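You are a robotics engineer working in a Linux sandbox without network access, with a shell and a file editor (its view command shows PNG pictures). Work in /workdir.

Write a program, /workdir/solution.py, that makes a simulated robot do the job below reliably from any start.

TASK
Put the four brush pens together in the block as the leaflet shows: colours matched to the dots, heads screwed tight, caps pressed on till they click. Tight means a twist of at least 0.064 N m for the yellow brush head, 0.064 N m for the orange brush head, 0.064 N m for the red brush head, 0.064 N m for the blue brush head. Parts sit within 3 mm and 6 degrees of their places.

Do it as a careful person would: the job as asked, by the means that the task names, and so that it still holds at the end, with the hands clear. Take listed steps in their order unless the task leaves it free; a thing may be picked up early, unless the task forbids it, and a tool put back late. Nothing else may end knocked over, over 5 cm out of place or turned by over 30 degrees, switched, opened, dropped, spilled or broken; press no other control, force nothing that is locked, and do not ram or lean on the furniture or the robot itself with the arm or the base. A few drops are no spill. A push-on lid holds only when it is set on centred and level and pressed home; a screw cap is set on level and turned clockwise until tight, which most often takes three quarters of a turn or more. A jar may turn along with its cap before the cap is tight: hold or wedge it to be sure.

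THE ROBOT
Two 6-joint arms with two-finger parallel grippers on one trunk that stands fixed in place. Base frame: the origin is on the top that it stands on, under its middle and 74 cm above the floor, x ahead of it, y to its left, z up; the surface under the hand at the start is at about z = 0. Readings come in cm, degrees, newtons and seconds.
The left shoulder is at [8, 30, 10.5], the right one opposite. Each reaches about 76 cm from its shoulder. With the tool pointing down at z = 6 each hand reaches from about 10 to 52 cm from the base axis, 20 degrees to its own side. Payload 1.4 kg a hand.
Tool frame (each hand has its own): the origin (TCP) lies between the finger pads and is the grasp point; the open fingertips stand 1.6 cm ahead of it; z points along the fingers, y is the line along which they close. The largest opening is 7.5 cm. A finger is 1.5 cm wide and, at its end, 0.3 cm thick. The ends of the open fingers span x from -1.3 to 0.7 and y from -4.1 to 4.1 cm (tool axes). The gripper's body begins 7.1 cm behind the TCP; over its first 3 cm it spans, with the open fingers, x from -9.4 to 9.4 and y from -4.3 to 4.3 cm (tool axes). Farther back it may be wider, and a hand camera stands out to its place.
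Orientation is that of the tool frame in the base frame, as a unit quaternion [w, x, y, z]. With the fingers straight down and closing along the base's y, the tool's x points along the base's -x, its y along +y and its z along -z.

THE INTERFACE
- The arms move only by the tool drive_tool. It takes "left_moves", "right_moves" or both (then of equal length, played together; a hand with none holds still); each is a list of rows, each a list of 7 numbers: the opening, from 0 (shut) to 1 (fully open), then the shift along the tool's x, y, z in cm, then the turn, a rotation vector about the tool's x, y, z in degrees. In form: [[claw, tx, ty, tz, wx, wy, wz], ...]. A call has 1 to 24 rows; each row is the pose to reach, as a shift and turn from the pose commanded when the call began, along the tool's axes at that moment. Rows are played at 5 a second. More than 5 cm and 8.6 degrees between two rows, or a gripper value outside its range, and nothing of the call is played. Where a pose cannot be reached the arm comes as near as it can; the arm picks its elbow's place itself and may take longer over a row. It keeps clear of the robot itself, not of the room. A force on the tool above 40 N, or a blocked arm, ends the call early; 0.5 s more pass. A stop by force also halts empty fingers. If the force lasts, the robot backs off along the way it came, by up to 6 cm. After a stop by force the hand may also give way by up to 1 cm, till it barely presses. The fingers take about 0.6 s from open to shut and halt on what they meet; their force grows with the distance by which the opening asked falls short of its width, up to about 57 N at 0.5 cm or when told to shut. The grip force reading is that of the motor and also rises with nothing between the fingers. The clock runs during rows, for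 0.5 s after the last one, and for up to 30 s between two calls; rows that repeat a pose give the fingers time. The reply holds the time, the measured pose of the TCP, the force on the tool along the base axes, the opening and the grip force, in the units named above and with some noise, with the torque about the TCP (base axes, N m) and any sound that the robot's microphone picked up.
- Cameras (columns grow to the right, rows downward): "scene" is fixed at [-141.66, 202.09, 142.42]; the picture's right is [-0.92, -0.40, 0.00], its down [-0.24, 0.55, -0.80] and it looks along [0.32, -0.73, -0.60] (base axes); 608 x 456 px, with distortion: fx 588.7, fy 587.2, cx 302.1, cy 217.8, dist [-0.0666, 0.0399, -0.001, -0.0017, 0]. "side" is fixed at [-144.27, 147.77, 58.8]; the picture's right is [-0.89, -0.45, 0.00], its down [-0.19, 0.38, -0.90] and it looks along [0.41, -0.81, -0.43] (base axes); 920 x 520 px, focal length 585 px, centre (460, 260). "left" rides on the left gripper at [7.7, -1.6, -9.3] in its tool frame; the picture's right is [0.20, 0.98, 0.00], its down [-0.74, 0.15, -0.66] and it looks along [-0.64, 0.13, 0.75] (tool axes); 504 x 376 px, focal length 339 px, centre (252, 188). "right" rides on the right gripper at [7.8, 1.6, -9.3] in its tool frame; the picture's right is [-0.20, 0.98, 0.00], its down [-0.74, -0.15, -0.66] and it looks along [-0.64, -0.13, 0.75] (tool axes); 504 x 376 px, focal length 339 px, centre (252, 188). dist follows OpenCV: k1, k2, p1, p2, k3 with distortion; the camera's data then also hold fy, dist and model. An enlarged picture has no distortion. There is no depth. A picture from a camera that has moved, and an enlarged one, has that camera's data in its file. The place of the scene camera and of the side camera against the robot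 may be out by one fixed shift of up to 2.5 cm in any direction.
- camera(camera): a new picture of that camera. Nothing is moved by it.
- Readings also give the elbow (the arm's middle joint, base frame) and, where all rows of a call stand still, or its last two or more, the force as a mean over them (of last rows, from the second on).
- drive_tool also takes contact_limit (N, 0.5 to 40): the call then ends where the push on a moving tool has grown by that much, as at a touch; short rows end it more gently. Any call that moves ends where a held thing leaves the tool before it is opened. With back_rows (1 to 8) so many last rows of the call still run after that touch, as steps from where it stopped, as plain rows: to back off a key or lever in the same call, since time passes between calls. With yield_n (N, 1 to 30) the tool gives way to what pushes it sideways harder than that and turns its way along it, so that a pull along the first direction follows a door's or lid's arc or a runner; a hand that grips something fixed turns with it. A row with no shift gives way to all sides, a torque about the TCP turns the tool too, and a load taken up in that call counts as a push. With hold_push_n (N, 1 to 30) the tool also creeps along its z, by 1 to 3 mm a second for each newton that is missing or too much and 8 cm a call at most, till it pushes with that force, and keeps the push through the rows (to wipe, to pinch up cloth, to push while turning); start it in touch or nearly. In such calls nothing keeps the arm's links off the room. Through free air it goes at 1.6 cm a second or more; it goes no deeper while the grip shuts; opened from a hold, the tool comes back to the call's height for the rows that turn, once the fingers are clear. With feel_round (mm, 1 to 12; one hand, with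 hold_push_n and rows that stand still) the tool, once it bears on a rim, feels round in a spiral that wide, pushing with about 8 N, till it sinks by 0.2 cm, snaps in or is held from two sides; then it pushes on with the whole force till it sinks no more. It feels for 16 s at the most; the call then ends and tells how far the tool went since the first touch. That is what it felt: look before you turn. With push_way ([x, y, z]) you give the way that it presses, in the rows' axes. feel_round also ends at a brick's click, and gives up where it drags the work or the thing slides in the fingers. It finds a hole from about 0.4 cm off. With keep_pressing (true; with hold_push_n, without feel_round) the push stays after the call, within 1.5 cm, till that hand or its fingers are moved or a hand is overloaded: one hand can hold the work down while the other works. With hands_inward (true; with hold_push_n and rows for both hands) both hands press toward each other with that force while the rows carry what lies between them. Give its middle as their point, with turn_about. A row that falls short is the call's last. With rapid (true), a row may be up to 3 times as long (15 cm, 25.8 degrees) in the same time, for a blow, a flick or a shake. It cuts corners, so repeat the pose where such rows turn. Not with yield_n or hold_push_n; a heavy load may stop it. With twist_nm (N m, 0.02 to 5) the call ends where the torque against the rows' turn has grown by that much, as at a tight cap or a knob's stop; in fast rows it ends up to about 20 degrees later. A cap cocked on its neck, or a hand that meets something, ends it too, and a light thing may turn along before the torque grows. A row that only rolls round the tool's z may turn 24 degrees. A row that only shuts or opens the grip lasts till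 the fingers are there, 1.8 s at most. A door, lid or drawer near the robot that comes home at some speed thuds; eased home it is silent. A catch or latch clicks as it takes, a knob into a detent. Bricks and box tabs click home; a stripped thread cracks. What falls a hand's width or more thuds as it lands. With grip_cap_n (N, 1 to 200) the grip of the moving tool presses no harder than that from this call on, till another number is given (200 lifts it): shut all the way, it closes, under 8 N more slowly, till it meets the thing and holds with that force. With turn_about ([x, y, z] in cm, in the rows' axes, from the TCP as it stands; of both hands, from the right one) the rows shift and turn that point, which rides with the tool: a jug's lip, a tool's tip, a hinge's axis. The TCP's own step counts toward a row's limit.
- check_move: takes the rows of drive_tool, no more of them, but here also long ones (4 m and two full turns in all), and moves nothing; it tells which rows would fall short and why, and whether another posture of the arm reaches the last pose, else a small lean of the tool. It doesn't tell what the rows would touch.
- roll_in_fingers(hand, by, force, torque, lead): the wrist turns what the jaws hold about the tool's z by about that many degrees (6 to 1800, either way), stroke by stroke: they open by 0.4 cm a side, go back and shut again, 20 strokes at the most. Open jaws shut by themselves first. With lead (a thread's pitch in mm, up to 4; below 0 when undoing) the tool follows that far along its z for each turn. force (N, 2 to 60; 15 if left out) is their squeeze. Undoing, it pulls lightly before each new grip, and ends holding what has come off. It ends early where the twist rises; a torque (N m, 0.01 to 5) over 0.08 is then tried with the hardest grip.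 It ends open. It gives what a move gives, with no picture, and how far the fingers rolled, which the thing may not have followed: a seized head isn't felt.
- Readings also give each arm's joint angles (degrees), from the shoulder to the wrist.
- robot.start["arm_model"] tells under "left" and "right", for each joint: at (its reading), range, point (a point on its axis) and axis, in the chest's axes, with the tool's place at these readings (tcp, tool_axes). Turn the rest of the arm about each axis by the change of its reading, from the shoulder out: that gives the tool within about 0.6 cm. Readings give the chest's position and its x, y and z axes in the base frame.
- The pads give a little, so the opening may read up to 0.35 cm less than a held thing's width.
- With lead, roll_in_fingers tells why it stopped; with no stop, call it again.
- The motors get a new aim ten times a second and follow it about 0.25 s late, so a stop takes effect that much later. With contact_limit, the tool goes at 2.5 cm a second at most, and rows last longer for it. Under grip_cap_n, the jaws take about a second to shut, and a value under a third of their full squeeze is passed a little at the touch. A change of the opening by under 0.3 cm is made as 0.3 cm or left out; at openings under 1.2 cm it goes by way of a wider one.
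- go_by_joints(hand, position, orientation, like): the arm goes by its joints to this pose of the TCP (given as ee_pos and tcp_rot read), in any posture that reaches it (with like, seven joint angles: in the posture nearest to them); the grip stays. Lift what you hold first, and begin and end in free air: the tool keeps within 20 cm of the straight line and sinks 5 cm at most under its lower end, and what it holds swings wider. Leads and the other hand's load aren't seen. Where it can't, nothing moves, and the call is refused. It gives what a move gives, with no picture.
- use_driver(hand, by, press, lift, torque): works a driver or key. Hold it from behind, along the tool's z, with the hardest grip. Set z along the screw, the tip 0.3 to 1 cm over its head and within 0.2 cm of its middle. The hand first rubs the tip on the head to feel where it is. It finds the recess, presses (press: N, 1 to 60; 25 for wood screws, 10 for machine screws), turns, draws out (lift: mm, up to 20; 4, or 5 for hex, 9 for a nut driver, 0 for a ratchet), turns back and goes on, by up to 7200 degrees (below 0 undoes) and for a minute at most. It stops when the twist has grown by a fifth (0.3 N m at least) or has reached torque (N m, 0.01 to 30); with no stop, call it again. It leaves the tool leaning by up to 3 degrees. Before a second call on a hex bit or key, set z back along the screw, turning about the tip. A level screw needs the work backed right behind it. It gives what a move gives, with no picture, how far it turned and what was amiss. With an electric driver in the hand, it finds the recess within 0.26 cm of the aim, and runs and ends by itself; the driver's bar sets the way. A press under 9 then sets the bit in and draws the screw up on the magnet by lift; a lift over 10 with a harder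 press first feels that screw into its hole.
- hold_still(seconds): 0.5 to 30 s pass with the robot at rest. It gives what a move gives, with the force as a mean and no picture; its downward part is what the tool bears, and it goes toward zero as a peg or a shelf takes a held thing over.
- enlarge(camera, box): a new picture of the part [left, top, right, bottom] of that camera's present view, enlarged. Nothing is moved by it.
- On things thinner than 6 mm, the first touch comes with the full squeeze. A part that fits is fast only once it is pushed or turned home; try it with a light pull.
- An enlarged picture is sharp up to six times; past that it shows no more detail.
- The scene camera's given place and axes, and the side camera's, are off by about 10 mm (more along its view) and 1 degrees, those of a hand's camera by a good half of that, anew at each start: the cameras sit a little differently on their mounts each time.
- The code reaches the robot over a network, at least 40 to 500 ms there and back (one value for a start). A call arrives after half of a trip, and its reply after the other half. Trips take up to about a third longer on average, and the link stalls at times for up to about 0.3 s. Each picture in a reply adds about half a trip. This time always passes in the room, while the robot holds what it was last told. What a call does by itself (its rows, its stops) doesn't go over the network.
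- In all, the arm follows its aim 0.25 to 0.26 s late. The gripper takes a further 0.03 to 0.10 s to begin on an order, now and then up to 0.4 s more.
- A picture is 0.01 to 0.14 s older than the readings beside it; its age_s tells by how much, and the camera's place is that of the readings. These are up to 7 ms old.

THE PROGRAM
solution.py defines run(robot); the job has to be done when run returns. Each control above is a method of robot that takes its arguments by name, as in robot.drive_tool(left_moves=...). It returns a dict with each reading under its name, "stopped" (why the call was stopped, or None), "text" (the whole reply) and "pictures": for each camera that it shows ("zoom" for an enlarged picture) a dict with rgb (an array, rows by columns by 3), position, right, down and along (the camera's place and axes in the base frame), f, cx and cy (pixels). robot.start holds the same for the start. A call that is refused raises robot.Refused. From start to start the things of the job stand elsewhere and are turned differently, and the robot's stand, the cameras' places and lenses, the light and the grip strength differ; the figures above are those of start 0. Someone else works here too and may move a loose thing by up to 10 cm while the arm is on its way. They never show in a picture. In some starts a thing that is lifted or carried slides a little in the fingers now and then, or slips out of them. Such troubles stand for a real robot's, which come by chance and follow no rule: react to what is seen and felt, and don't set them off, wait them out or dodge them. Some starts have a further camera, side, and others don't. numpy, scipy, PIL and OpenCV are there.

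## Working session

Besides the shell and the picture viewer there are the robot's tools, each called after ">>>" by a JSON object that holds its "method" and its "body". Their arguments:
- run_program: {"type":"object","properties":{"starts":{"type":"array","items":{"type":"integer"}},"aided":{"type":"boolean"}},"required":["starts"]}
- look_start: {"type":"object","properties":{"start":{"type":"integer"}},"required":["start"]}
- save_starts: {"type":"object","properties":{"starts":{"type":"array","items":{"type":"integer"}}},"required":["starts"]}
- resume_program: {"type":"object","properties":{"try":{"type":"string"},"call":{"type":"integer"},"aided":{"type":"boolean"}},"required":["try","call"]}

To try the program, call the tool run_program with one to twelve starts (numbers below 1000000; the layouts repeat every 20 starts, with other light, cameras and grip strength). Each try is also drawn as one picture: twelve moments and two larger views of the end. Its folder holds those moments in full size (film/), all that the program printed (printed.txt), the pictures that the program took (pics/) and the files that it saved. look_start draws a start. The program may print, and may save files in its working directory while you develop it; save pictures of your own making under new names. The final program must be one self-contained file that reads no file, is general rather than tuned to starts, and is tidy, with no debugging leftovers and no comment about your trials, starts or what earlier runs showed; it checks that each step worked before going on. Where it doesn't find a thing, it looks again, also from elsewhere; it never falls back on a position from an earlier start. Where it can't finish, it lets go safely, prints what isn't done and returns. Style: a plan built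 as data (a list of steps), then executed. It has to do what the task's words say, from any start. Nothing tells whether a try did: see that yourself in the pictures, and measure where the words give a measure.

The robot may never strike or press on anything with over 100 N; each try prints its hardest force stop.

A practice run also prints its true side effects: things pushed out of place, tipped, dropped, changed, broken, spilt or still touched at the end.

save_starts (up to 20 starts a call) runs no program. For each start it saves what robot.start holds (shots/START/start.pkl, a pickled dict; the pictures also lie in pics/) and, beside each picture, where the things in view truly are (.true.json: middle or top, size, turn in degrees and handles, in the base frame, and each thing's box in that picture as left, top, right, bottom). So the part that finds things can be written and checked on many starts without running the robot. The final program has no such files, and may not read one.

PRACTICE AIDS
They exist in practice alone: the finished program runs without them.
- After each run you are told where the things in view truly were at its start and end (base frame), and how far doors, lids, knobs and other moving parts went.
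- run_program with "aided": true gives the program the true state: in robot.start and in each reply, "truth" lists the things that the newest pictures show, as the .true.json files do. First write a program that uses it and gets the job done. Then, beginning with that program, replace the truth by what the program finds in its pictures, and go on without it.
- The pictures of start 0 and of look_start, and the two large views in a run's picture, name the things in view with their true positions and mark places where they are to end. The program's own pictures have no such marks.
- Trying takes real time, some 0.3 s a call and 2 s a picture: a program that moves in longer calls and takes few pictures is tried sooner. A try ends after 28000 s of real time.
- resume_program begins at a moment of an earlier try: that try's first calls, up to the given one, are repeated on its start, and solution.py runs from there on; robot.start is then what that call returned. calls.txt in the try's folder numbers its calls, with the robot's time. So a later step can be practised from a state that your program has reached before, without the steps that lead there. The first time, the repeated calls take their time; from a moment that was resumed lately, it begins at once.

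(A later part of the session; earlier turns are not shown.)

```bash
cd /workdir && cat src/c_vision.py
```

```text
# ------------------------------------------------------------------ pictures
# Things are drawn as convex pieces, whose outlines are matched to the pictures' edges.

COLOURS = ("yellow", "orange", "red", "blue")
MATERIALS = COLOURS + ("paint", "mat", "wood", "grey", "white", "black", "hole")
MAT_TINT = np.array([62.0, 88.0, 81.0])


def ramp(value, zero, one):
    return np.clip((value - zero) / (one - zero), 0, 1)


def band(value, a, b, c, d):
    return np.minimum(ramp(value, a, b), ramp(value, d, c))


def hue_saturation_value(rgb):
    hsv = cv2.cvtColor(np.ascontiguousarray(rgb, np.float32), cv2.COLOR_RGB2HSV)
    return (hsv[..., 0] + 60) % 360 - 60, hsv[..., 1], hsv[..., 2]


def mat_colour(rgb):
    """The median colour of the green mat in a raw picture, or None."""
    rgb = cv2.GaussianBlur(rgb, (0, 0), 1.5)[::3, ::3] / 255
    h, s, v = hue_saturation_value(rgb)
    green = (h > 110) & (h < 200) & (s > 0.16) & (v > 0.16)
    return np.median(rgb[green], 0) if green.sum() > 400 else None


def material_maps(rgb):
    """For each pixel, how well its colour suits each material (0 to 1)."""
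    h, s, v = hue_saturation_value(cv2.GaussianBlur(rgb, (0, 0), 0.7))
    lit = ramp(v, 0.05, 0.12)
    plain = ramp(s - 0.008 / (v + 0.01), 0.25, 0.17)
    mat = band(h, 95, 130, 190, 205) * band(s, 0.1, 0.18, 0.6, 0.7) * ramp(v, 0.02, 0.06)
    plain = plain * (1 - mat)
    paints = [
        band(h, 36, 40, 60, 68) * ramp(s + 0.015 * np.clip(h - 42, 0, 10), 0.52, 0.64) * lit,
        band(h, 8, 13, 27, 33) * ramp(s + 0.015 * np.clip(27 - h, -4, 8), 0.6, 0.72) * lit,
        band(h, -25, -15, 6, 11) * ramp(s, 0.38, 0.52) * lit,
        band(h, 203, 212, 240, 250) * ramp(s, 0.3, 0.45) * lit]
    return np.stack(paints + [
        np.max(paints, 0),
        mat,
        band(h, 14, 22, 46, 60) * band(s, 0.06, 0.14, 0.6, 0.72) * ramp(v * s, 0.035, 0.07),
        plain * ramp(v, 0.1, 0.22),
        plain * ramp(v, 0.35, 0.55),
        plain * ramp(v, 0.5, 0.36),
        ramp(v / (ndimage.maximum_filter(v, 25) + 0.01), 0.9, 0.55)], -1).astype(np.float16)


class Shot:
    """A hand camera's picture. Its pose is first the expected one and then the measured one."""

    def __init__(self, picture, gain, camera):
        self.rgb = (picture["rgb"] * (gain / 255)).astype(np.float32)
        self.maps = material_maps(self.rgb)
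        self.f, self.centre = picture["f"], np.array([picture["cx"], picture["cy"]]) - 0.5
        self.size = np.array(self.rgb.shape[1::-1])
        self.camera = camera
        self.covers = []

    def project(self, points):
        seen = apply(inv(self.camera), points)
        return seen[..., :2] / np.maximum(seen[..., 2:], 1e-3) * self.f + self.centre

    def rays(self, pixels):
        flat = (np.asarray(pixels, float) - self.centre) / self.f
        return np.concatenate([flat, np.ones_like(flat[..., :1])], -1) @ self.camera[:3, :3].T

    def on_level(self, pixels, height):
        rays, eye = self.rays(pixels), self.camera[:3, 3]
        return eye + rays * ((height - eye[2]) / np.minimum(rays[..., 2:], -1e-3))

    def shows(self, pixels, margin=3):
        return ((pixels > margin) & (pixels < self.size - 1 - margin)).all(-1)

    def suits(self, pixels, material):
        cell = np.clip((pixels + 0.5).astype(int), 0, self.size - 1)
        return self.maps[cell[..., 1], cell[..., 0], material].astype(np.float32)

    def flow(self, points, pivot):
        """How the points' pixels move with a shift and a turn about the pivot: (n, 2, 6)."""
        seen = apply(inv(self.camera), points)
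        lens = np.zeros((len(points), 2, 3))
        lens[:, 0, 0] = lens[:, 1, 1] = 1
        lens[:, :, 2] = -seen[:, :2] / seen[:, 2:]
        shift = (lens * (self.f / seen[:, 2])[:, None, None]) @ self.camera[:3, :3].T
        return np.concatenate([shift, np.cross((points - pivot)[:, None], shift)], 2)


def camera_pose(picture):
    u, _, v = np.linalg.svd(np.stack([picture["right"], picture["down"], picture["along"]], 1))
    return pose(picture["position"], u @ v)


class Piece:
    """A convex piece of one material. One that has a facing is flat and seen from that side only."""

    def __init__(self, corners, material, facing=None, weight=1.0):
        self.corners, self.material = np.asarray(corners, float), MATERIALS.index(material)
        self.facing, self.weight = facing, weight
        if facing is None:
            self.planes = np.unique(ConvexHull(self.corners).equations.round(5), axis=0)

    def moved(self, frame):
        facing = None if self.facing is None else frame[:3, :3] @ self.facing
        return Piece(apply(frame, self.corners), MATERIALS[self.material], facing, self.weight)

    def entry(self, frame, eye, points):
        """Where (0 at the eye, 1 at the point) each line of sight enters the piece; inf if it misses."""
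        back = inv(frame)
        start, ends = apply(back, eye), apply(back, points)
        middle = (self.corners.min(0) + self.corners.max(0)) / 2
        radius = np.linalg.norm(self.corners - middle, axis=1).max()
        near = np.linalg.norm(np.cross(unit(ends - start), middle - start), axis=1) < radius
        out = np.full(len(points), np.inf)
        if near.any():
            slope = (ends[near] - start) @ self.planes[:, :3].T + 1e-12
            t = -(self.planes[:, :3] @ start + self.planes[:, 3]) / slope
            first, last = np.where(slope < 0, t, 0).max(1), np.where(slope > 0, t, np.inf).min(1)
            out[near] = np.where(first < last, first, np.inf)
        return out


def first_hit(eye, points, bodies):
    """The nearest entry of each line of sight into the bodies, and the material there."""
    nearest, material = np.full(len(points), np.inf), np.full(len(points), -1)
    for pieces, frame in bodies:
        for piece in pieces:
            if piece.facing is None:
                entry = piece.entry(frame, eye, points)
                material[entry < nearest] = piece.material
                nearest = np.minimum(nearest, entry)
    return nearest, material


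class Outline:
    """Points along the visible outlines of a body's pieces, with their outward normals in the picture."""

    def __init__(self, shot, pieces, frame, others=(), spacing=4.0, margin=3.0):
        eye, rows = shot.camera[:3, 3], [np.zeros((0, 8))]
        for index, piece in enumerate(pieces):
            corners = apply(frame, piece.corners)
            corners = corners[(corners - eye) @ shot.camera[:3, 2] > 1.0]
            if len(corners) < 3 or not piece.weight:
                continue
            if piece.facing is not None and (frame[:3, :3] @ piece.facing) @ unit(eye - corners.mean(0)) < 0.1:
                continue
            pixels = shot.project(corners)
            ring = cv2.convexHull(pixels.astype(np.float32), returnPoints=False)[:, 0]
            after = np.roll(ring, -1)
            sides = pixels[after] - pixels[ring]
            ends = np.concatenate([[0], np.cumsum(np.linalg.norm(sides, axis=1))])
            marks = np.arange(spacing / 2, ends[-1], spacing)
            side = np.searchsorted(ends, marks, "right") - 1
            t = (marks - ends[side]) / (ends[side + 1] - ends[side])
            depth = (corners - eye) @ shot.camera[:3, 2]
            a, b = ring[side], after[side]
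            t = t * depth[a] / (t * depth[a] + (1 - t) * depth[b])
            rows.append(np.column_stack([corners[a] + t[:, None] * (corners[b] - corners[a]),
                                         unit(sides[side, ::-1] * [1, -1]),
                                         np.tile([piece.material, piece.weight, index], (len(t), 1))]))
        rows = np.vstack(rows)
        self.whole = len(rows)
        rows = rows[shot.shows(shot.project(rows[:, :3]))]
        points, pixels = rows[:, :3], shot.project(rows[:, :3])
        depth = ((points - eye) @ shot.camera[:3, 2])[:, None]
        beside = [eye + shot.rays(pixels + s * margin * rows[:, 3:5]) * depth for s in (1, -1)]
        slack = 1 - 0.12 / np.linalg.norm(points - eye, axis=1)
        others = list(others) + shot.covers
        outside, behind = first_hit(eye, beside[0], others + [(pieces, frame)])
        keep = (first_hit(eye, points, [(pieces, frame)])[0] > slack) & (first_hit(eye, beside[1], others)[0] > slack)
        keep &= (behind != rows[:, 5]) & ((outside > slack) | (first_hit(eye, beside[0], others)[0] > slack))
        rows = rows[keep]
        self.points, self.pixels, self.normals = rows[:, :3], pixels[keep], rows[:, 3:5]
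        self.material, self.weight, self.piece = rows[:, 5].astype(int), rows[:, 6], rows[:, 7].astype(int)

    def __len__(self):
        return len(self.points)


def edge_offsets(shot, outline, reach):
    """The three likeliest edges along each normal: their offsets in pixels and their strengths."""
    steps = np.arange(-reach - 4, reach + 4.01, 0.5)
    at = (outline.pixels[:, None] + steps[:, None] * outline.normals[:, None]).astype(np.float32)
    along = (outline.normals[:, None, ::-1] * [1, -1]).astype(np.float32)
    rgb = sum(cv2.remap(shot.rgb, at + s * along, None, cv2.INTER_LINEAR, borderMode=cv2.BORDER_REPLICATE)
              for s in (-1, 0, 1)) / 3
    slope = np.linalg.norm(ndimage.gaussian_filter1d(rgb, 1.3, axis=1, order=1), axis=2) * 2
    suits = ndimage.uniform_filter1d(shot.suits(at, outline.material[:, None]), 5, axis=1)
    light = ndimage.uniform_filter1d(rgb.mean(2), 5, axis=1) + 0.03
    inner, outer = np.roll(suits, 5, 1), np.roll(suits, -5, 1)
    darker = ramp(np.roll(light, 5, 1) / np.roll(light, -5, 1), 0.95, 0.7)
    black, hole = (outline.material[:, None] == MATERIALS.index(name) for name in ("black", "hole"))
    contrast = slope / (light + 0.1)
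    strength = np.where(hole, darker, inner * np.maximum(1 - 0.75 * outer, darker * black))
    strength *= contrast / (contrast + 0.06)
    before, after = np.roll(slope, 1, 1), np.roll(slope, -1, 1)
    strength *= (slope >= before) & (slope > after) & (np.abs(steps) <= reach) & shot.shows(at, 1)
    exact = steps + 0.25 * (before - after) / np.minimum(before + after - 2 * slope, -1e-6)
    best = np.argsort(-strength, 1)[:, :3]
    return np.clip(np.take_along_axis(exact, best, 1), -99, 99), np.take_along_axis(strength, best, 1)


class Fit:
    """The pose of a body that best suits some pictures, near a guess.

    spread (6 x k) holds the ways in which the guess may be wrong, as shifts and turns about the pivot.
    """

    def __init__(self, shots, pieces, guess, spread, pivot=None, others=(), spacing=4.0):
        self.shots, self.pieces, self.guess, self.others, self.spacing = shots, pieces, guess, others, spacing
        self.spread = np.diag(spread) if np.ndim(spread) == 1 else spread
        self.pivot = guess[:3, 3] if pivot is None else pivot
        self.error = np.zeros(self.spread.shape[1])
        self.information, self.match, self.count, self.seen = np.zeros((6, 6)), 0.0, 0, 0.0
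        self.search()
        for reach, scales in ((7, (4.0, 3.0, 2.0, 1.5, 1.0)), (3, (1.0, 0.8, 0.7, 0.7))):
            self.refine(reach, scales)

    @property
    def frame(self):
        return pose(self.pivot) @ nudge(self.spread @ self.error) @ pose(-self.pivot) @ self.guess

    def outlines(self, spacing):
        pivot = self.pivot + (self.spread @ self.error)[:3]
        found = [(shot, Outline(shot, self.pieces, self.frame, self.others, spacing)) for shot in self.shots]
        return [(shot, line, shot.flow(line.points, pivot)) for shot, line in found if len(line)]

    def search(self):
        """Tries many poses for the one whose outline has its own materials just inside it."""
        rng, size = np.random.default_rng(0), len(self.error)
        for width in (1.0, 0.3):
            views = self.outlines(1.5 * self.spacing)
            if not views:
                return
            swing = max(np.median(np.linalg.norm(flow @ self.spread, axis=(1, 2))) for _, _, flow in views)
            if swing * width < 3:
                return
            tries = rng.normal(size=(1500, size)) * width * rng.uniform(0.3, 1.5, (1500, 1))
            for round_ in range(7):
                gap = max(2.0, min(6.0, swing * width / 3) * 0.8 ** round_)
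                score = np.hstack([self.contrast(*view, tries, gap) for view in views]).mean(1)
                score -= 0.004 * ((self.error + tries) ** 2).sum(1)
                elite = tries[np.argsort(-score)[:30]]
                noise = rng.normal(size=(500, 30)) @ (elite - elite.mean(0)) / np.sqrt(30)
                noise = noise * rng.uniform(0.1, 1, (500, 1)) + rng.normal(size=(500, size)) / swing
                tries = np.vstack([elite, elite[rng.integers(0, 15, 500)] + noise])
            self.error = self.error + elite[0]

    def contrast(self, shot, line, flow, tries, gap):
        some = slice(None, None, 1 + len(line) // 250)
        moved = line.pixels[some] + (tries @ (flow[some] @ self.spread).reshape(-1, tries.shape[1]).T).reshape(
            len(tries), -1, 2)
        inner, outer = (shot.suits(moved + s * line.normals[some], line.material[some]) for s in (-gap, gap))
        return inner * (1 - 0.85 * outer)

    def refine(self, reach, scales):
        views = self.outlines(self.spacing)
        if not views:
            self.information, self.match, self.count, self.seen = np.zeros((6, 6)), 0.0, 0, 0.0
            return
        offsets, strength = (np.vstack(part) for part in zip(*[edge_offsets(s, line, reach) for s, line, _ in views]))
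        across = np.vstack([np.einsum("ni,nij->nj", line.normals, flow) for _, line, flow in views])
        trust = np.concatenate([line.weight for _, line, _ in views])
        slope, start = across @ self.spread, self.error
        for scale in scales:
            miss = offsets - (slope @ (self.error - start))[:, None]
            vote = strength * np.exp(-0.5 * (miss / scale) ** 2)
            total = vote.sum(1) + 1e-9
            weight = trust * total / (total + 0.25) * total.clip(0, 0.5) * 2 / max(scale, 1.0) ** 2
            pull = slope.T @ (weight * (vote * miss).sum(1) / total) - self.error
            self.error = self.error + np.linalg.solve(slope.T @ (weight[:, None] * slope) + np.eye(len(start)), pull)
        self.information = across.T @ (weight[:, None] * across)
        self.count = int((total > 0.15).sum())
        self.match = self.count / len(total)
        self.seen = max(len(line) / line.whole for _, line, _ in views)
        self.views, self.votes, self.miss = views, total, (vote * miss).sum(1) / total
```

```bash
cd /workdir && cat src/e_arm.py exp/dev.py exp/e5.py exp/e6.py
```

```text
# ---------------------------------------------------------------------- arms

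class Trouble(Exception):
    """A step did not go as planned."""


class Slip(Trouble):
    """A part has left the fingers."""


def gravity_torque(hand, q):
    """What the arm's own weight does to each joint, in N m."""
    shoulder, elbow, wrist, knuckle, tool = links(hand, q[..., None, :] + 1e-4 * np.eye(7, 6))
    palm = tool @ np.array([-4.0, 0, -11, 1])
    energy = 0.0981 * (0.75 * shoulder + 1.25 * elbow + 0.95 * wrist + 0.4 * knuckle + 0.9 * palm[..., :3])[..., 2]
    return (energy[..., 6:] - energy[..., :6]) / 1e-4


class Calibration:
    """How an arm's true pose differs from its readings, learnt from its pictures of the bench.

    The values are: the root's pose (6), the camera's seat (6), and for the joints their zeros (6),
    their sag under weight (5), the wrist's play (3) and the swing's backlash (1).
    """

    USUAL = np.r_[np.zeros(18), 0.03, 0.005, 0.27, 0.22, 0.02, 0.12, 0.12, 0.12, -0.09] * DEG
    SPREAD = np.r_[1.2, 1.2, 0.4, np.array([0.8, 1.2, 1.5]) * DEG, [0.5] * 3,
                   np.r_[[0.4] * 3, [1.6] * 6, 0.02, 0.02, 0.12, 0.15, 0.1, [0.06] * 3, 0.04] * DEG]
    NOISE = np.diag(np.r_[[0.04] * 3, [0.07 * DEG] * 3] ** 2)

    def __init__(self, hand, mount):
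        self.hand, self.mount = hand, mount
        self.state, self.covariance = np.zeros(len(self.USUAL)), np.eye(len(self.USUAL))
        self.views, self.fingers = [], None

    def unpack(self, state=None):
        values = self.USUAL + self.SPREAD * (self.state if state is None else state)
        root = pose(arm_root(self.hand))
        return root @ nudge(values[:6]) @ inv(root), self.mount @ nudge(values[6:12]), values[12:]

    def joint_terms(self, q, sense):
        """What each of the joints' values adds to each joint: (..., 6, 15)."""
        torque = gravity_torque(self.hand, q)[..., None] * np.eye(6)
        backlash = np.eye(6, 1) * np.asarray(sense)[..., None, None] + 0 * torque[..., :1]
        return np.concatenate([np.eye(6) + 0 * torque, torque[..., 1:], np.tanh(torque[..., 3:] / 0.03), backlash], -1)

    def tool(self, q, sense=0.0):
        root, _, joints = self.unpack()
        return root @ forward(self.hand, q + self.joint_terms(q, sense) @ joints)

    def joints(self, tools, sense=0.0):
        """The readings at which the tool truly has these poses, and their room to the limits."""
        root, _, joints = self.unpack()
        true, room = solve(self.hand, inv(root) @ tools)
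        q = true - self.joint_terms(true - joints[:6], sense) @ joints
        return q, np.minimum(room, np.minimum(q - LOW, HIGH - q).min(-1))

    def balls(self, q, local):
        root, _, joints = self.unpack()
        centres, radii = arm_balls(self.hand, q + self.joint_terms(q, 0.0) @ joints, local)
        return apply(root, centres), radii

    def misses(self, q, sense, cameras, pivots):
        """How far the modelled cameras are from the given ones, and how that changes with the state."""
        terms, out = self.joint_terms(q, sense), []
        for step in np.eye(len(self.state) + 1, len(self.state), -1) * 1e-3:
            root, mount, joints = self.unpack(self.state + step)
            off = pose(-pivots) @ root @ forward(self.hand, q + terms @ joints) @ mount @ inv(cameras) @ pose(pivots)
            if self.fingers is not None:
                off = np.concatenate([off, [mount @ inv(self.fingers)]])
            out.append(np.hstack([off[:, :3, 3], rotvec(off[:, :3, :3])]))
        return out[0], np.stack([(row - out[0]) / 1e-3 for row in out[1:]], -1)

    def doubt(self, q, sense, camera, pivot):
        """The ways in which a modelled camera pose may still be wrong, as a fit's spread."""
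        slope = self.misses(q[None], np.array([sense]), camera[None], pivot[None])[1][0]
        return np.linalg.cholesky(2 * slope @ self.covariance @ slope.T + 8 * self.NOISE)

    def add(self, q, sense, camera, pivot, information):
        weight = 1.5 * information @ np.linalg.inv(np.eye(6) + 1.5 * self.NOISE @ information)
        self.views = [view for view in self.views if np.abs(view[0] - q).max() > 4 * DEG]
        self.views.append((q, sense, camera, pivot, weight))
        self.update()

    def update(self):
        *views, weights = (np.array(column) for column in zip(*self.views))
        if self.fingers is not None:
            weights = np.concatenate([weights, [np.diag(np.r_[[0.03] * 3, [0.5 * DEG] * 3] ** -2)]])
        for _ in range(3 if len(weights) < 12 else 1):
            miss, slope = self.misses(*views)
            surprise = np.einsum("ni,nij,nj->n", miss, weights, miss)
            for trust in range(3):
                weighted = (weights / (1 + trust * surprise / 80)[:, None, None]) @ slope
                self.covariance = np.linalg.inv(np.einsum("nik,nil->kl", weighted, slope) + np.eye(len(self.state)))
                step = -self.covariance @ (np.einsum("nik,ni->k", weighted, miss) + self.state)
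                surprise = np.einsum("ni,nij,nj->n", miss + slope @ step, weights, miss + slope @ step)
            self.state = self.state + step


class Arm:
    """One arm: its commands, its readings and what it holds. Poses are true ones unless called read."""

    FRICTION = np.array([0.08, 0.15, 0.2, 0.62, 0.42, 0.5]) * DEG

    def __init__(self, robot, hand):
        self.robot, self.hand = robot, hand
        self.take(robot.start)
        picture = robot.start["pictures"].get(hand) or robot.camera(camera=hand)["pictures"][hand]
        self.model = Calibration(hand, inv(self.read) @ camera_pose(picture))
        self.command, self.aim, self.in_step = self.read, self.q, True
        self.lead, self.trim = np.zeros(6), np.zeros(3)
        self.opening, self.load, self.grip = MAX_OPEN, None, None
        self.tints = []

    def take(self, reply):
        self.read = reading_pose(reply, self.hand)
        self.q = solve(self.hand, self.read)[0]
        self.width = reply[self.hand + "_grip_width"]
        self.force = np.array(reply.get(self.hand + "_mean force") or reply[self.hand + "_wrist_force"], float)
        self.torque = np.array(reply[self.hand + "_wrist_torque"], float)

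    @property
    def sense(self):
        return self.lead[0] / self.FRICTION[0]

    @property
    def tool(self):
        return self.model.tool(self.q, self.sense)

    def balls(self, q=None, width=None):
        load = None if self.load is None else self.load.balls(self.grip)
        local = hand_balls(self.hand, self.width if width is None else width, load)
        return self.model.balls(self.q[None] if q is None else q, local)

    def bodies(self, tool=None):
        tool = self.tool if tool is None else tool
        return [(FINGERS[s], tool @ pose(s * self.width / 2 * EY)) for s in FINGERS] + [(PALM, tool)]

    def play(self, commands, **options):
        """Sends poses, as they are to be read, as rows. Returns the last reply."""
        for first in range(0, len(commands), 24):
            chunk = commands[first:first + 24]
            steps = [as_six(inv(self.command) @ command) / np.repeat([1, DEG], 3) for command in chunk]
            rows = [[float(self.opening / MAX_OPEN), *map(float, step)] for step in steps]
            reply = self.robot.drive_tool(**{self.hand + "_moves": rows}, **options)
            self.command = chunk[-1]
            self.take(reply)
            if reply["stopped"]:
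                self.lose_step()
                break
        if self.load is not None:
            self.load.frame = self.tool @ self.grip
            if self.width < self.load.radius:
                part, self.load = self.load, None
                part.held = False
                raise Slip(f"the {part.name} slipped out of the {self.hand} hand")
        return reply

    def lose_step(self):
        """After a call that moved by itself, the commanded pose is known only roughly."""
        self.command, self.aim, self.in_step = self.read, self.q, False
        self.lead, self.trim = np.zeros(6), np.zeros(3)

    def get_in_step(self):
        """Commands the present pose outright, in free air."""
        try:
            reply = self.robot.go_by_joints(hand=self.hand, position=[float(x) for x in self.read[:3, 3]],
                                            orientation=quaternion(self.read[:3, :3]),
                                            like=reading_from_joints(self.hand, self.q))
        except self.robot.Refused:
            return
        self.lose_step()
        self.take(reply)
        self.in_step = True

    def follow(self, corners, speed=18.0, turn=34.0, rest=1, **options):
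        """Moves through corners in joint space (cm/s, degrees/s), leading each joint by its friction."""
        path = np.vstack([joint_line(a, b, 0.1 * DEG) for a, b in zip([self.aim, *corners], corners)])
        leads = []
        for step in np.diff(path, axis=0, prepend=path[:1]):
            self.lead = np.clip(self.lead + step * self.FRICTION / (0.1 * DEG), -self.FRICTION, self.FRICTION)
            leads.append(self.lead)
        poses = np.concatenate([[self.command], shifted(forward(self.hand, path + leads), self.trim)])
        steps = inv(poses[:-1]) @ poses[1:]
        seconds = np.cumsum(np.maximum(np.linalg.norm(steps[:, :3, 3], axis=1) / speed,
                                       np.linalg.norm(rotvec(steps[:, :3, :3]), axis=1) / (turn * DEG)))
        count = int(5 * seconds[-1]) + 1
        pace = np.r_[0.4, np.ones(count - 1), 0.5, 0.2] if count > 2 else np.ones(count)
        rows = np.searchsorted(seconds, np.cumsum(pace)[:-1] / pace.sum() * seconds[-1]) + 1
        self.aim = path[-1]
        return self.play(list(poses[rows]) + [poses[-1]] * (1 + rest), **options)

    def glide(self, tool, **options):
        """Moves the tool along a straight line."""
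        start = self.model.tool(self.aim, self.sense)
        way = as_six(inv(start) @ tool)
        count = int(np.linalg.norm(way[:3]) + np.linalg.norm(way[3:]) / (3 * DEG)) + 1
        return self.trace(np.array([start @ nudge(way * (i + 1) / count) for i in range(count)]), **options)

    def trace(self, tools, **options):
        """Moves the tool through poses that lie close together."""
        swing = self.model.joints(tools)[0][:, 0] - self.model.joints(self.model.tool(self.aim, self.sense))[0][0]
        q, room = self.model.joints(tools, np.clip(self.sense + swing / (0.1 * DEG), -1, 1))
        if room.min() < -1 * DEG:
            raise Trouble(f"the {self.hand} arm does not reach that far")
        return self.follow(list(q), **options)

    def settle(self, tool, point=(0, 0, 0), within=0.05, tries=4, **options):
        """Goes to a pose and trims the command till a point of the tool (in its frame) is right."""
        self.glide(tool, **options)
        for _ in range(tries):
            miss = apply(tool, point) - apply(self.tool, point)
            if np.linalg.norm(miss * (1, 1, 0.5)) < within:
                break
            self.trim = np.clip(self.trim + miss, -0.6, 0.6)
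            self.follow([self.aim])

    def set_opening(self, opening, squeeze=200.0):
        self.opening = opening
        return self.play([self.command] * 3, grip_cap_n=float(squeeze))

import pickle,time,traceback,os,sys,io
np.set_printoptions(precision=2,suppress=True,linewidth=250,legacy='1.25') if np.__version__>='2' else np.set_printoptions(precision=2,suppress=True,linewidth=250)
NAMES={'barrel':'pen barrel','cartridge':'ink cartridge','head':'brush head','cap':'brush cap'}
class Rec:
    me=None
    def __init__(s,robot):
        s.r=robot; s.start=robot.start; s.Refused=robot.Refused; s.f=open('log.pkl','wb'); s.n=0; s.t=0; s.truth={}; s.txt=open('notes.txt','w'); Rec.me=s; s._w('start',{},robot.start)
    def _w(s,name,k,r):
        s.t=r.get('t',s.t); s.truth.update({x['name']:x for x in r.get('truth') or []}); s.last=r
        r=dict(r); r['pictures']={c:{**{a:b for a,b in p.items() if a!='rgb'},'png':cv2.imencode('.png',np.ascontiguousarray(p['rgb']))[1] if c not in('scene','side') else None} for c,p in (r.get('pictures') or {}).items()}
        pickle.dump((name,k,r),s.f); s.f.flush()
        if name not in('camera','enlarge','start'):
            x=[l for l in r['text'].split('\n') if l and not l.startswith(('t:','left_','right_','chest','head pan','left joints allow','right joints allow'))]
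            if x: note('TEXT',name,*x)
    def __getattr__(s,name):
        def f(**k):
            r=getattr(s.r,name)(**k); s.n+=1; s._w(name,k,r); return r
        return f
def note(*a):
    R=Rec.me; o=[]
    for x in a:
        if isinstance(x,Part):
            t=R and R.truth.get(x.colour+' '+NAMES[x.kind]); o.append(x.name)
            if t and x.frame is not None and a[0] in('inspect','placed','line up','found'): o.append('err%s'%(x.middle-t['centre'])+' tilt%d'%t['tilt']+(' dir%.2f'%(x.frame[:3,2]@lying_axes((t['yaw']-90)*DEG)[:,2]) if t['tilt']>45 else ''))
        else: o.append('%.2f'%x if isinstance(x,(float,np.floating)) else str(x))
    if R: print('#%d t%.0f c%.0f'%(R.n,R.t,time.process_time()),*o,file=R.txt,flush=True)
    else: print(*o)
def save_state(cell):
    def plain(o,drop): return {k:v for k,v in vars(o).items() if k not in drop}
    pickle.dump(dict(bench=plain(cell.bench,('parts',)),parts={k:plain(p,('pieces',)) for k,p in cell.bench.parts.items()},arms={h:(plain(a,('robot','model','load')),vars(a.model)) for h,a in cell.arms.items()}),open('state%d.pkl'%Rec.me.n,'wb')); note('STATE')
def load_state(robot,files):
    for f in files:
        S=pickle.load(open(f,'rb')) if isinstance(f,str) else pickle.loads(f)
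        if all(np.linalg.norm(S['arms'][h][0]['read'][:3,3]-robot.start[h+'_ee_pos'])<.3 for h in HANDS): break
    else: raise Exception('no state')
    cell=Cell(robot); vars(cell.bench).update(S['bench'])
    for k,p in cell.bench.parts.items(): vars(p).update(S['parts'][k])
    for h,a in cell.arms.items(): vars(a).update(S['arms'][h][0]); vars(a.model).update(S['arms'][h][1])
    return cell
def run(robot):
    cell=Cell(Rec(robot))
    try:
        get_ready(cell)
        for p in cell.bench.parts.values(): note('found',p)
        save_state(cell)
        for k,c in (('barrel','blue'),('barrel','orange'),('cartridge','blue'),('cartridge','orange')):
            bring(cell,cell.bench.parts[k,c]); save_state(cell)
    except Exception: note(traceback.format_exc()); print(traceback.format_exc()[-600:])
    print(os.getcwd(),os.cpu_count(),os.path.exists('/workdir/src'),time.process_time())
def run(robot):
    robot=Rec(robot); a=Arm(robot,'right'); T=a.read.copy(); a.opening=0; C=T.copy()
    for i in range(24):
        e=T[:3,3]-a.read[:3,3]; C=pose(C[:3,3]+[.8*e[0],.8*e[1],-.2],rot(.7*rotvec(T[:3,:3]@a.read[:3,:3].T))@C[:3,:3])
        a.play([C]*3,grip_cap_n=40.); print(i,a.read[:3,3]-T[:3,3],a.force,a.width)
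        if a.force[2]>24: break
    robot.enlarge(camera='left',box=[200,60,300,160])
    robot.camera(camera='left')
```

```bash
cd /workdir && cat src/f_find.py src/g_cell.py
```

```text
# ------------------------------------------------------------ finding things

PAINTED_AT = {"barrel": 4.3, "cartridge": 3.4, "head": 3.3, "cap": 1.85}


def blobs(shot, colour):
    """The pixels of each patch of a colour, largest first."""
    mask = cv2.morphologyEx((shot.maps[..., COLOURS.index(colour)] > 0.5).astype(np.uint8), cv2.MORPH_OPEN,
                            np.ones((3, 3), np.uint8))
    _, labels, stats, _ = cv2.connectedComponentsWithStats(mask)
    order = [i for i in np.argsort(-stats[:, cv2.CC_STAT_AREA]) if i and stats[i, cv2.CC_STAT_AREA] >= 25]
    return [np.argwhere(labels == i)[:, ::-1].astype(float) for i in order[:24]]


def block_guesses(shot):
    """Poses of the block that would make pairs of colour patches its dots, likeliest first."""
    spots = []
    for blob in (blob for colour in COLOURS for blob in blobs(shot, colour)):
        points = shot.on_level(blob, BLOCK_TOP)
        if 0.25 < points[:, :2].std(0).min() and points[:, :2].std(0).max() < 0.6:
            spots.append(points.mean(0))
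    dots, guesses = np.column_stack([DOTS, np.full(len(DOTS), BLOCK_TOP)]), []
    for (a, b), (i, j) in itertools.product(itertools.permutations(spots, 2), ((0, 3), (0, 2), (1, 3))):
        if a[1] - b[1] > abs(a[0] - b[0]) and abs(np.linalg.norm(a - b) / (dots[i, 1] - dots[j, 1]) - 1) < 0.17:
            axes = about(2, np.arctan2(b[0] - a[0], a[1] - b[1]))
            frame = pose((a + b) / 2 - axes @ (dots[i] + dots[j]) / 2, axes)
            misses = np.linalg.norm(apply(frame, dots)[:, None] - spots, axis=2).min(1)
            if (misses < 1.8).sum() >= 3:
                guesses.append((np.minimum(misses, 3).sum(), frame))
    return [frame for _, frame in sorted(guesses, key=lambda guess: guess[0])[:4]]


def find_block(shot):
    """The block's pose, level on the table, from a picture whose own pose may be rough; or None."""
    spread = np.r_[[0.8] * 3, [3.5 * DEG] * 3]
    fits = [Fit([shot], BLOCK, guess, spread, apply(shot.camera, 12 * EZ)) for guess in block_guesses(shot)]
    fits = [fit for fit in fits if fit.match > 0.6 and fit.count > 120]
    if not fits:
        return None
    frame = max(fits, key=lambda fit: fit.count).frame
    return pose(apply(frame, BLOCK_TOP * EZ) * (1, 1, 0), about(2, np.arctan2(-frame[0, 1], frame[1, 1])))


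def in_sight(shot, points, bodies, margin=8):
    return shot.shows(shot.project(points), margin) & (
        first_hit(shot.camera[:3, 3], points, bodies + shot.covers)[0] > 0.99)


def read_dots(shot, bench):
    dots = apply(bench.block, np.column_stack([DOTS, np.full(len(DOTS), BLOCK_TOP)]))
    suits = shot.suits(shot.project(dots), np.arange(len(COLOURS))[:, None])
    bench.dot_votes += suits * in_sight(shot, dots, bench.bodies())


def part_guesses(shot, bench, part, blob):
    """Poses in which a part could show this patch of its colour, each with how far it may be off."""
    centre, painted, eye = blob.mean(0), PAINTED_AT[part.kind], shot.camera[:3, 3]
    for slot in SLOTS.get(part.kind, ()):
        frame = bench.frame @ pose(slot)
        axis = apply(frame, np.linspace(2, part.length, 12)[:, None] * EZ)
        if np.linalg.norm(np.cross(axis - eye, unit(shot.rays(centre))), axis=1).min() < 1.2:
            return [(frame, part.spread(frame, (0.1, 0.1, 0.02), 0.6))]
    if np.isfinite(first_hit(eye, shot.on_level(centre[None], 0.0), bench.unseen_slots())[0][0]):
        return []
    level = bench.level(shot.on_level(centre, MAT_TOP + part.radius))
    lying = [pose(shot.on_level(centre, level + part.radius), lying_axes(heading)) @ pose(-painted * EZ)
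             for heading in np.arange(0, 360, 15) * DEG]
    standing = pose(shot.on_level(centre, bench.level(shot.on_level(centre, MAT_TOP + painted)) + painted) - painted * EZ)

    def promise(frame):
        line = Outline(shot, part.pieces, frame)
        inner, outer = (shot.suits(line.pixels + s * line.normals, line.material) for s in (-2, 3))
        return (inner * (1 - 0.85 * outer)).sum() / (len(line) + 10)

    best = max(lying, key=promise)
    return [(best, part.spread(best, (0.3, 0.3, 0.05), (10, 5, 2))),
            (standing, part.spread(standing, (0.3, 0.3, 0.05), (1, 1, 25)))]


def recognise(shot, bench):
    """Gives a pose to each missing part that the picture shows."""
    eye = shot.camera[:3, 3]
    for colour, blob in [(c, blob) for c in {p.colour: 0 for p in bench.missing()} for blob in blobs(shot, c)]:
        spot, ends = shot.on_level(blob.mean(0)[None], 2.0), shot.on_level(blob[::1 + len(blob) // 60], 0.0)
        if np.linalg.norm(spot - eye) > 48 or bench.leaflet.blocks(eye, shot.on_level(blob.mean(0)[None], 2.0))[0]:
            continue
        bodies = bench.bodies()
        dots = shot.project(apply(bench.block, np.column_stack([DOTS, np.full(len(DOTS), BLOCK_TOP)])))
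        if ((first_hit(eye, ends, bodies)[1] == COLOURS.index(colour)).mean() > 0.4
                or np.linalg.norm(dots - blob.mean(0), axis=1).min() < 8):
            continue
        found = []
        for part in (part for part in bench.missing() if part.colour == colour):
            for guess, spread in part_guesses(shot, bench, part, blob):
                fit = Fit([shot], part.pieces, guess, spread, apply(guess, PAINTED_AT[part.kind] * EZ), bodies, 3.0)
                covered = (first_hit(eye, ends, [(part.pieces, fit.frame)])[1] == COLOURS.index(colour)).mean()
                if fit.seen > 0.4 and fit.count > 20:
                    found.append((fit.match * covered, part, fit))
        score, part, fit = max(found, key=lambda entry: entry[0], default=(0, None, None))
        if score > 0.55:
            part.frame = fit.frame


# ---------------------------------------------------- moving about and looking

def tool_pose(position, yaw, tilt):
    return pose(position, about(2, yaw) @ about(1, -tilt) @ DOWN)


class Cell:
    """The robot and its bench."""

    def __init__(self, robot):
        self.robot, self.bench, self.rng = robot, Bench(), np.random.default_rng(0)
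        self.arms = {hand: Arm(robot, hand) for hand in HANDS}
        self.first_shots = {hand: [] for hand in HANDS}

    def other(self, arm):
        return self.arms[OTHER[arm.hand]]

    def nearest_first(self, point):
        return sorted(self.arms.values(), key=lambda arm: np.linalg.norm(point - arm_root(arm.hand)))

    def clearance(self, arm, q, width=None, alone=False):
        centres, radii = arm.balls(q, width)
        gap = gaps(centres, radii, self.bench.ground() + self.bench.obstacles()).min(1)
        if alone:
            return gap
        others, other_radii = self.other(arm).balls()
        return np.minimum(gap, ball_gaps(centres, radii, others[0], other_radii) - 1.0)

    def route(self, arm, goal):
        ends = np.array([arm.aim, goal])
        at_ends, full = self.clearance(arm, ends) - 0.15, 2.0 if len(arm.model.views) > 3 else 3.0

        def free(q):
            away = np.abs(q[:, None] - ends).max(2) / DEG
            return self.clearance(arm, q) > np.minimum(full, (at_ends + 0.04 * away).min(1))

        return find_path(*ends, free, self.rng)

    def travel(self, arm, goal):
        """Takes the arm through free air to the goal's joints; the other arm gives way."""
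        self.make_room(arm, goal[None])
        if not arm.in_step:
            arm.get_in_step()
        path = self.route(arm, goal)
        if path is None:
            self.retire(self.other(arm))
            path = self.route(arm, goal) or self.route(arm, goal)
        self.take_path(arm, path)

    def take_path(self, arm, path):
        if path is None:
            raise Trouble(f"no free way for the {arm.hand} arm")
        arm.trim = np.zeros(3)
        stopped = arm.follow(path[1:])["stopped"]
        if stopped:
            raise Trouble(f"the {arm.hand} arm was stopped on its way: {stopped}")
        lag = as_six(inv(forward(arm.hand, arm.aim)) @ arm.read)
        if np.linalg.norm(lag[:3]) > 0.6 or np.linalg.norm(lag[3:]) > 2 * DEG:
            arm.get_in_step()
            arm.follow(path[-1:])

    def make_room(self, arm, q):
        others, other_radii = self.other(arm).balls()
        if ball_gaps(*arm.balls(q), others[0], other_radii).min() < 2.5:
            self.retire(self.other(arm))

    def retire(self, arm):
        """Takes the arm back to its own side, high over the bench."""
        s = SIDE[arm.hand]
        if not arm.in_step:
            arm.get_in_step()
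        self.take_path(arm, self.route(arm, solve(arm.hand, tool_pose((25, 38 * s, 21), 20 * s * DEG, 25 * DEG))[0]))

    def way_out(self, arm, tool, width):
        """The nearest pose in free air that a straight line from a pose among things leads to."""
        back = -tool[:3, 2] if tool[2, 2] < 0.05 else EZ
        lengths = np.arange(0, 10.1, 0.5)
        tools = pose(tool[:3, 3] + unit([EZ, EZ + back, back])[:, None] * lengths[:, None], tool[:3, :3])
        q, room = arm.model.joints(tools)
        gap = self.clearance(arm, q.reshape(-1, 6), width, alone=True).reshape(room.shape)
        fine = (room > min(room[0, 0] - 1e-6, 1.5 * DEG)) & (gap > min(gap[0, 0], 0.35) - 0.15)
        worth = np.where(np.logical_and.accumulate(fine, 1), np.minimum(gap, 1.5) - 0.02 * lengths, -np.inf)
        return tools[np.unravel_index(worth.argmax(), worth.shape)]

    def back_out(self, arm):
        arm.glide(self.way_out(arm, arm.model.tool(arm.aim, arm.sense), arm.width), speed=6.0, rest=0)

    def approach(self, arm, tool, opening):
        """Brings the open hand to the start of a straight line onto a pose."""
        q = arm.model.joints(np.array([self.way_out(arm, tool, opening), tool]))[0]
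        self.make_room(arm, q)
        arm.opening = arm.width = opening
        self.travel(arm, q[0])

    def viewpoint(self, arm, point, distance, elevation, cost=None, must_see=None, skip=(), avoid=None):
        """Joints that show a point to the arm's camera from within ranges of distance and elevation, or None."""
        n, rng, other = 6000, self.rng, self.other(arm)
        up = np.arcsin(rng.uniform(*np.sin(np.array(elevation) * DEG), n))
        axes = about(2, rng.uniform(-np.pi, np.pi, n)) @ about(1, np.pi / 2 + up) @ about(2, rng.uniform(-np.pi, np.pi, n))
        sights = axes[:, :, 2]
        eyes = point - sights * rng.uniform(*distance, (n, 1))
        cameras = pose(eyes, axes @ about(0, -rng.uniform(6, 14, n) * DEG))
        tools = cameras @ inv(arm.model.unpack()[1])
        some = np.flatnonzero(solve(arm.hand, tools)[1] > 3 * DEG)
        if not len(some):
            return None
        q, room = arm.model.joints(tools[some])
        costs = np.abs(q - arm.q).max(1) + (0 if cost is None else cost(q, sights[some])) + 99 * (room < 3 * DEG)
        order = np.argsort(costs)[:min(400, (costs < 90).sum())]
        q, eyes = q[order], eyes[some][order]
        fine = self.clearance(arm, q, MAX_OPEN, alone=True) > (2.0 if len(arm.model.views) > 3 else 3.5)
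        others, other_radii = other.balls(avoid)
        for target in [point] if must_see is None else must_see:
            for solid in self.bench.obstacles(skip):
                if solid.distance(target) > 0.05:
                    fine &= ~solid.blocks(target, eyes)
        apart = fine.copy()
        if fine.any():
            for centres in others:
                apart[fine] &= ball_gaps(*arm.balls(q[fine], MAX_OPEN), centres, other_radii) > 3.5
            for target in [point] if must_see is None else must_see:
                apart &= ~balls_block(target, eyes, others[0, :len(hand_balls(other.hand, 0))], 0.3 + other_radii[:len(hand_balls(other.hand, 0))])
                apart &= ~balls_block(target, eyes, others[0, -9:], other_radii[-9:])
        fine = apart if apart.any() or avoid is not None else fine
        return q[fine.argmax()] if fine.any() else None

    def look_at(self, arms, point, distance, elevation, **wishes):
        """A picture of a point by the first of the arms that can take it, or None."""
        for arm in arms:
            q = self.viewpoint(arm, point, distance, elevation, **wishes) if arm.load is None else None
            if q is not None:
                arm.opening = arm.width = MAX_OPEN if self.clearance(arm, arm.q[None], MAX_OPEN)[0] > 0.5 else arm.opening
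                self.travel(arm, q)
                if arm.opening < MAX_OPEN:
                    arm.set_opening(MAX_OPEN)
                return self.look(arm)
        return None

    def snap(self, arm):
        picture = self.robot.camera(camera=arm.hand)["pictures"][arm.hand]
        arm.q = solve(arm.hand, camera_pose(picture) @ inv(arm.model.mount))[0]
        tint = mat_colour(picture["rgb"]) if len(arm.tints) < 10 else None
        if tint is not None:
            arm.tints.append(MAT_TINT / tint / (MAT_TINT / tint).mean())
        shot = Shot(picture, np.median(arm.tints or [np.ones(3)], 0), arm.tool @ arm.model.unpack()[1])
        shot.covers = arm.bodies() + self.other(arm).bodies()
        return shot

    def look(self, arm, shot=None):
        """Takes a picture, measures its pose on the bench and learns from that."""
        shot, bench, tool = shot or self.snap(arm), self.bench, arm.tool
        if bench.frame is None:
            return shot
        pivot = tool[:3, 3]
        parts = [(part.pieces, part.frame) for part in bench.parts.values() if part.frame is not None]
        fit = Fit([shot], FURNITURE + BLOCK, bench.frame, arm.model.doubt(arm.q, arm.sense, shot.camera, pivot),
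                  pivot, parts)
        if fit.count > 60 and fit.match > 0.45:
            correction = bench.frame @ inv(fit.frame)
            shot.camera = correction @ shot.camera
            shot.covers = arm.bodies(correction @ tool) + self.other(arm).bodies()
            arm.model.add(arm.q, arm.sense, shot.camera, pivot, fit.information)
            read_dots(shot, bench)
        return shot

    def find_bench(self):
        for x, y, distance in ((33, 3, 38), (33, -6, 34), (33, 12, 34), (28, 0, 30), (38, 0, 30), (33, 3, 42)):
            for arm in self.nearest_first(np.array([x, y, 0])):
                shot = self.look_at([arm], np.array([x, y, 4.0]), (distance - 4, distance + 4), (45, 75),
                                    cost=lambda q, sight: -3 * sight[:, 0], avoid=self.other(arm).q[None])
                self.bench.frame = self.bench.block = None if shot is None else find_block(shot)
                if self.bench.frame is not None:
                    return self.look(arm, shot)
                self.retire(arm)
        raise Trouble("the block is nowhere to be seen")

    def survey(self, arm):
        """Looks over the arm's half of the bench from varied postures, which also calibrates the arm."""
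        def novelty(q, sight):
            known = np.array([view[0] for view in arm.model.views] + [arm.q])
            return -1.5 * np.minimum(np.linalg.norm(q[:, None] - known, axis=2).min(1), 1.2)

        shots = []
        for x, y, near, low in ((0, 3, 24, 45), (2, 20, 28, 45), (-3, 33, 28, 55), (9, 30, 24, 60), (8, 26, 22, 30),
                                (-5, 14, 24, 55), (0, 2, 18, 55), (0, -3, 18, 25), (0, 0, 18, 25)):
            point = apply(self.bench.frame, (x, y * SIDE[arm.hand], 3))
            shot = self.look_at([arm], point, (near, near + 8), (low, low + 30), cost=novelty, must_see=[],
                                avoid=self.other(arm).q[None])
            if shot is not None and len(arm.model.views) > 1:
                recognise(shot, self.bench)
                shots = shots[-4:] + [shot]
        if len(arm.model.views) < 5:
            raise Trouble(f"the {arm.hand} camera does not make out the bench")
        self.find_fingers(arm, shots)
        self.retire(arm)

    def find_fingers(self, arm, shots):
        """Measures how the camera sits on the hand from the fingers in its pictures."""
        mount = arm.model.unpack()[1]
        for shot in shots:
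            shot.camera, shot.covers = mount, []
        pieces = [piece.moved(frame) for pieces, frame in arm.bodies(np.eye(4)) for piece in pieces]
        fit = Fit(shots, pieces, np.eye(4), np.r_[[0.3] * 3, [0.05 * DEG] * 2, 0.5 * DEG], spacing=3.0)
        if fit.match > 0.5:
            arm.model.fingers = inv(fit.frame) @ mount
            arm.model.update()

    def search(self, wanted, near=None):
        """Looks over the table, nearest places first, till the wanted parts are found."""
        bench = self.bench
        spots = apply(bench.frame, [(x, y, 2.0) for x in np.arange(-22, 25, 2.0) for y in np.arange(-56, 57, 2.0)])
        spots = spots[gaps(spots, 0.0, bench.obstacles()) > 0.7]
        order = np.maximum(-bench.inside_mat(spots), 0) if near is None else np.linalg.norm(spots - near, axis=1)
        times_seen = np.zeros(len(spots))
        for _ in range(30):
            if all(part.frame is not None for part in wanted):
                return
            spot = spots[(order + 14 * times_seen).argmin()]
            close = np.linalg.norm(spots - spot, axis=1)
            point = np.average(spots[close < 10], 0, 0.2 ** times_seen[close < 10])
            shot = self.look_at(self.nearest_first(spot), point, (22, 36), (40, 90), must_see=[spot],
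                                cost=lambda q, sight: 4 * sight[:, 2] + self.rng.uniform(0, 1, len(q)))
            times_seen[close < 3] += 1
            if shot is not None:
                recognise(shot, bench)
                times_seen += in_sight(shot, spots, bench.bodies(), 30) & (
                    np.linalg.norm(spots - shot.camera[:3, 3], axis=1) < 42)
        lost = [part.name for part in wanted if part.frame is None]
        if lost:
            raise Trouble("not found: " + ", ".join(lost))
```

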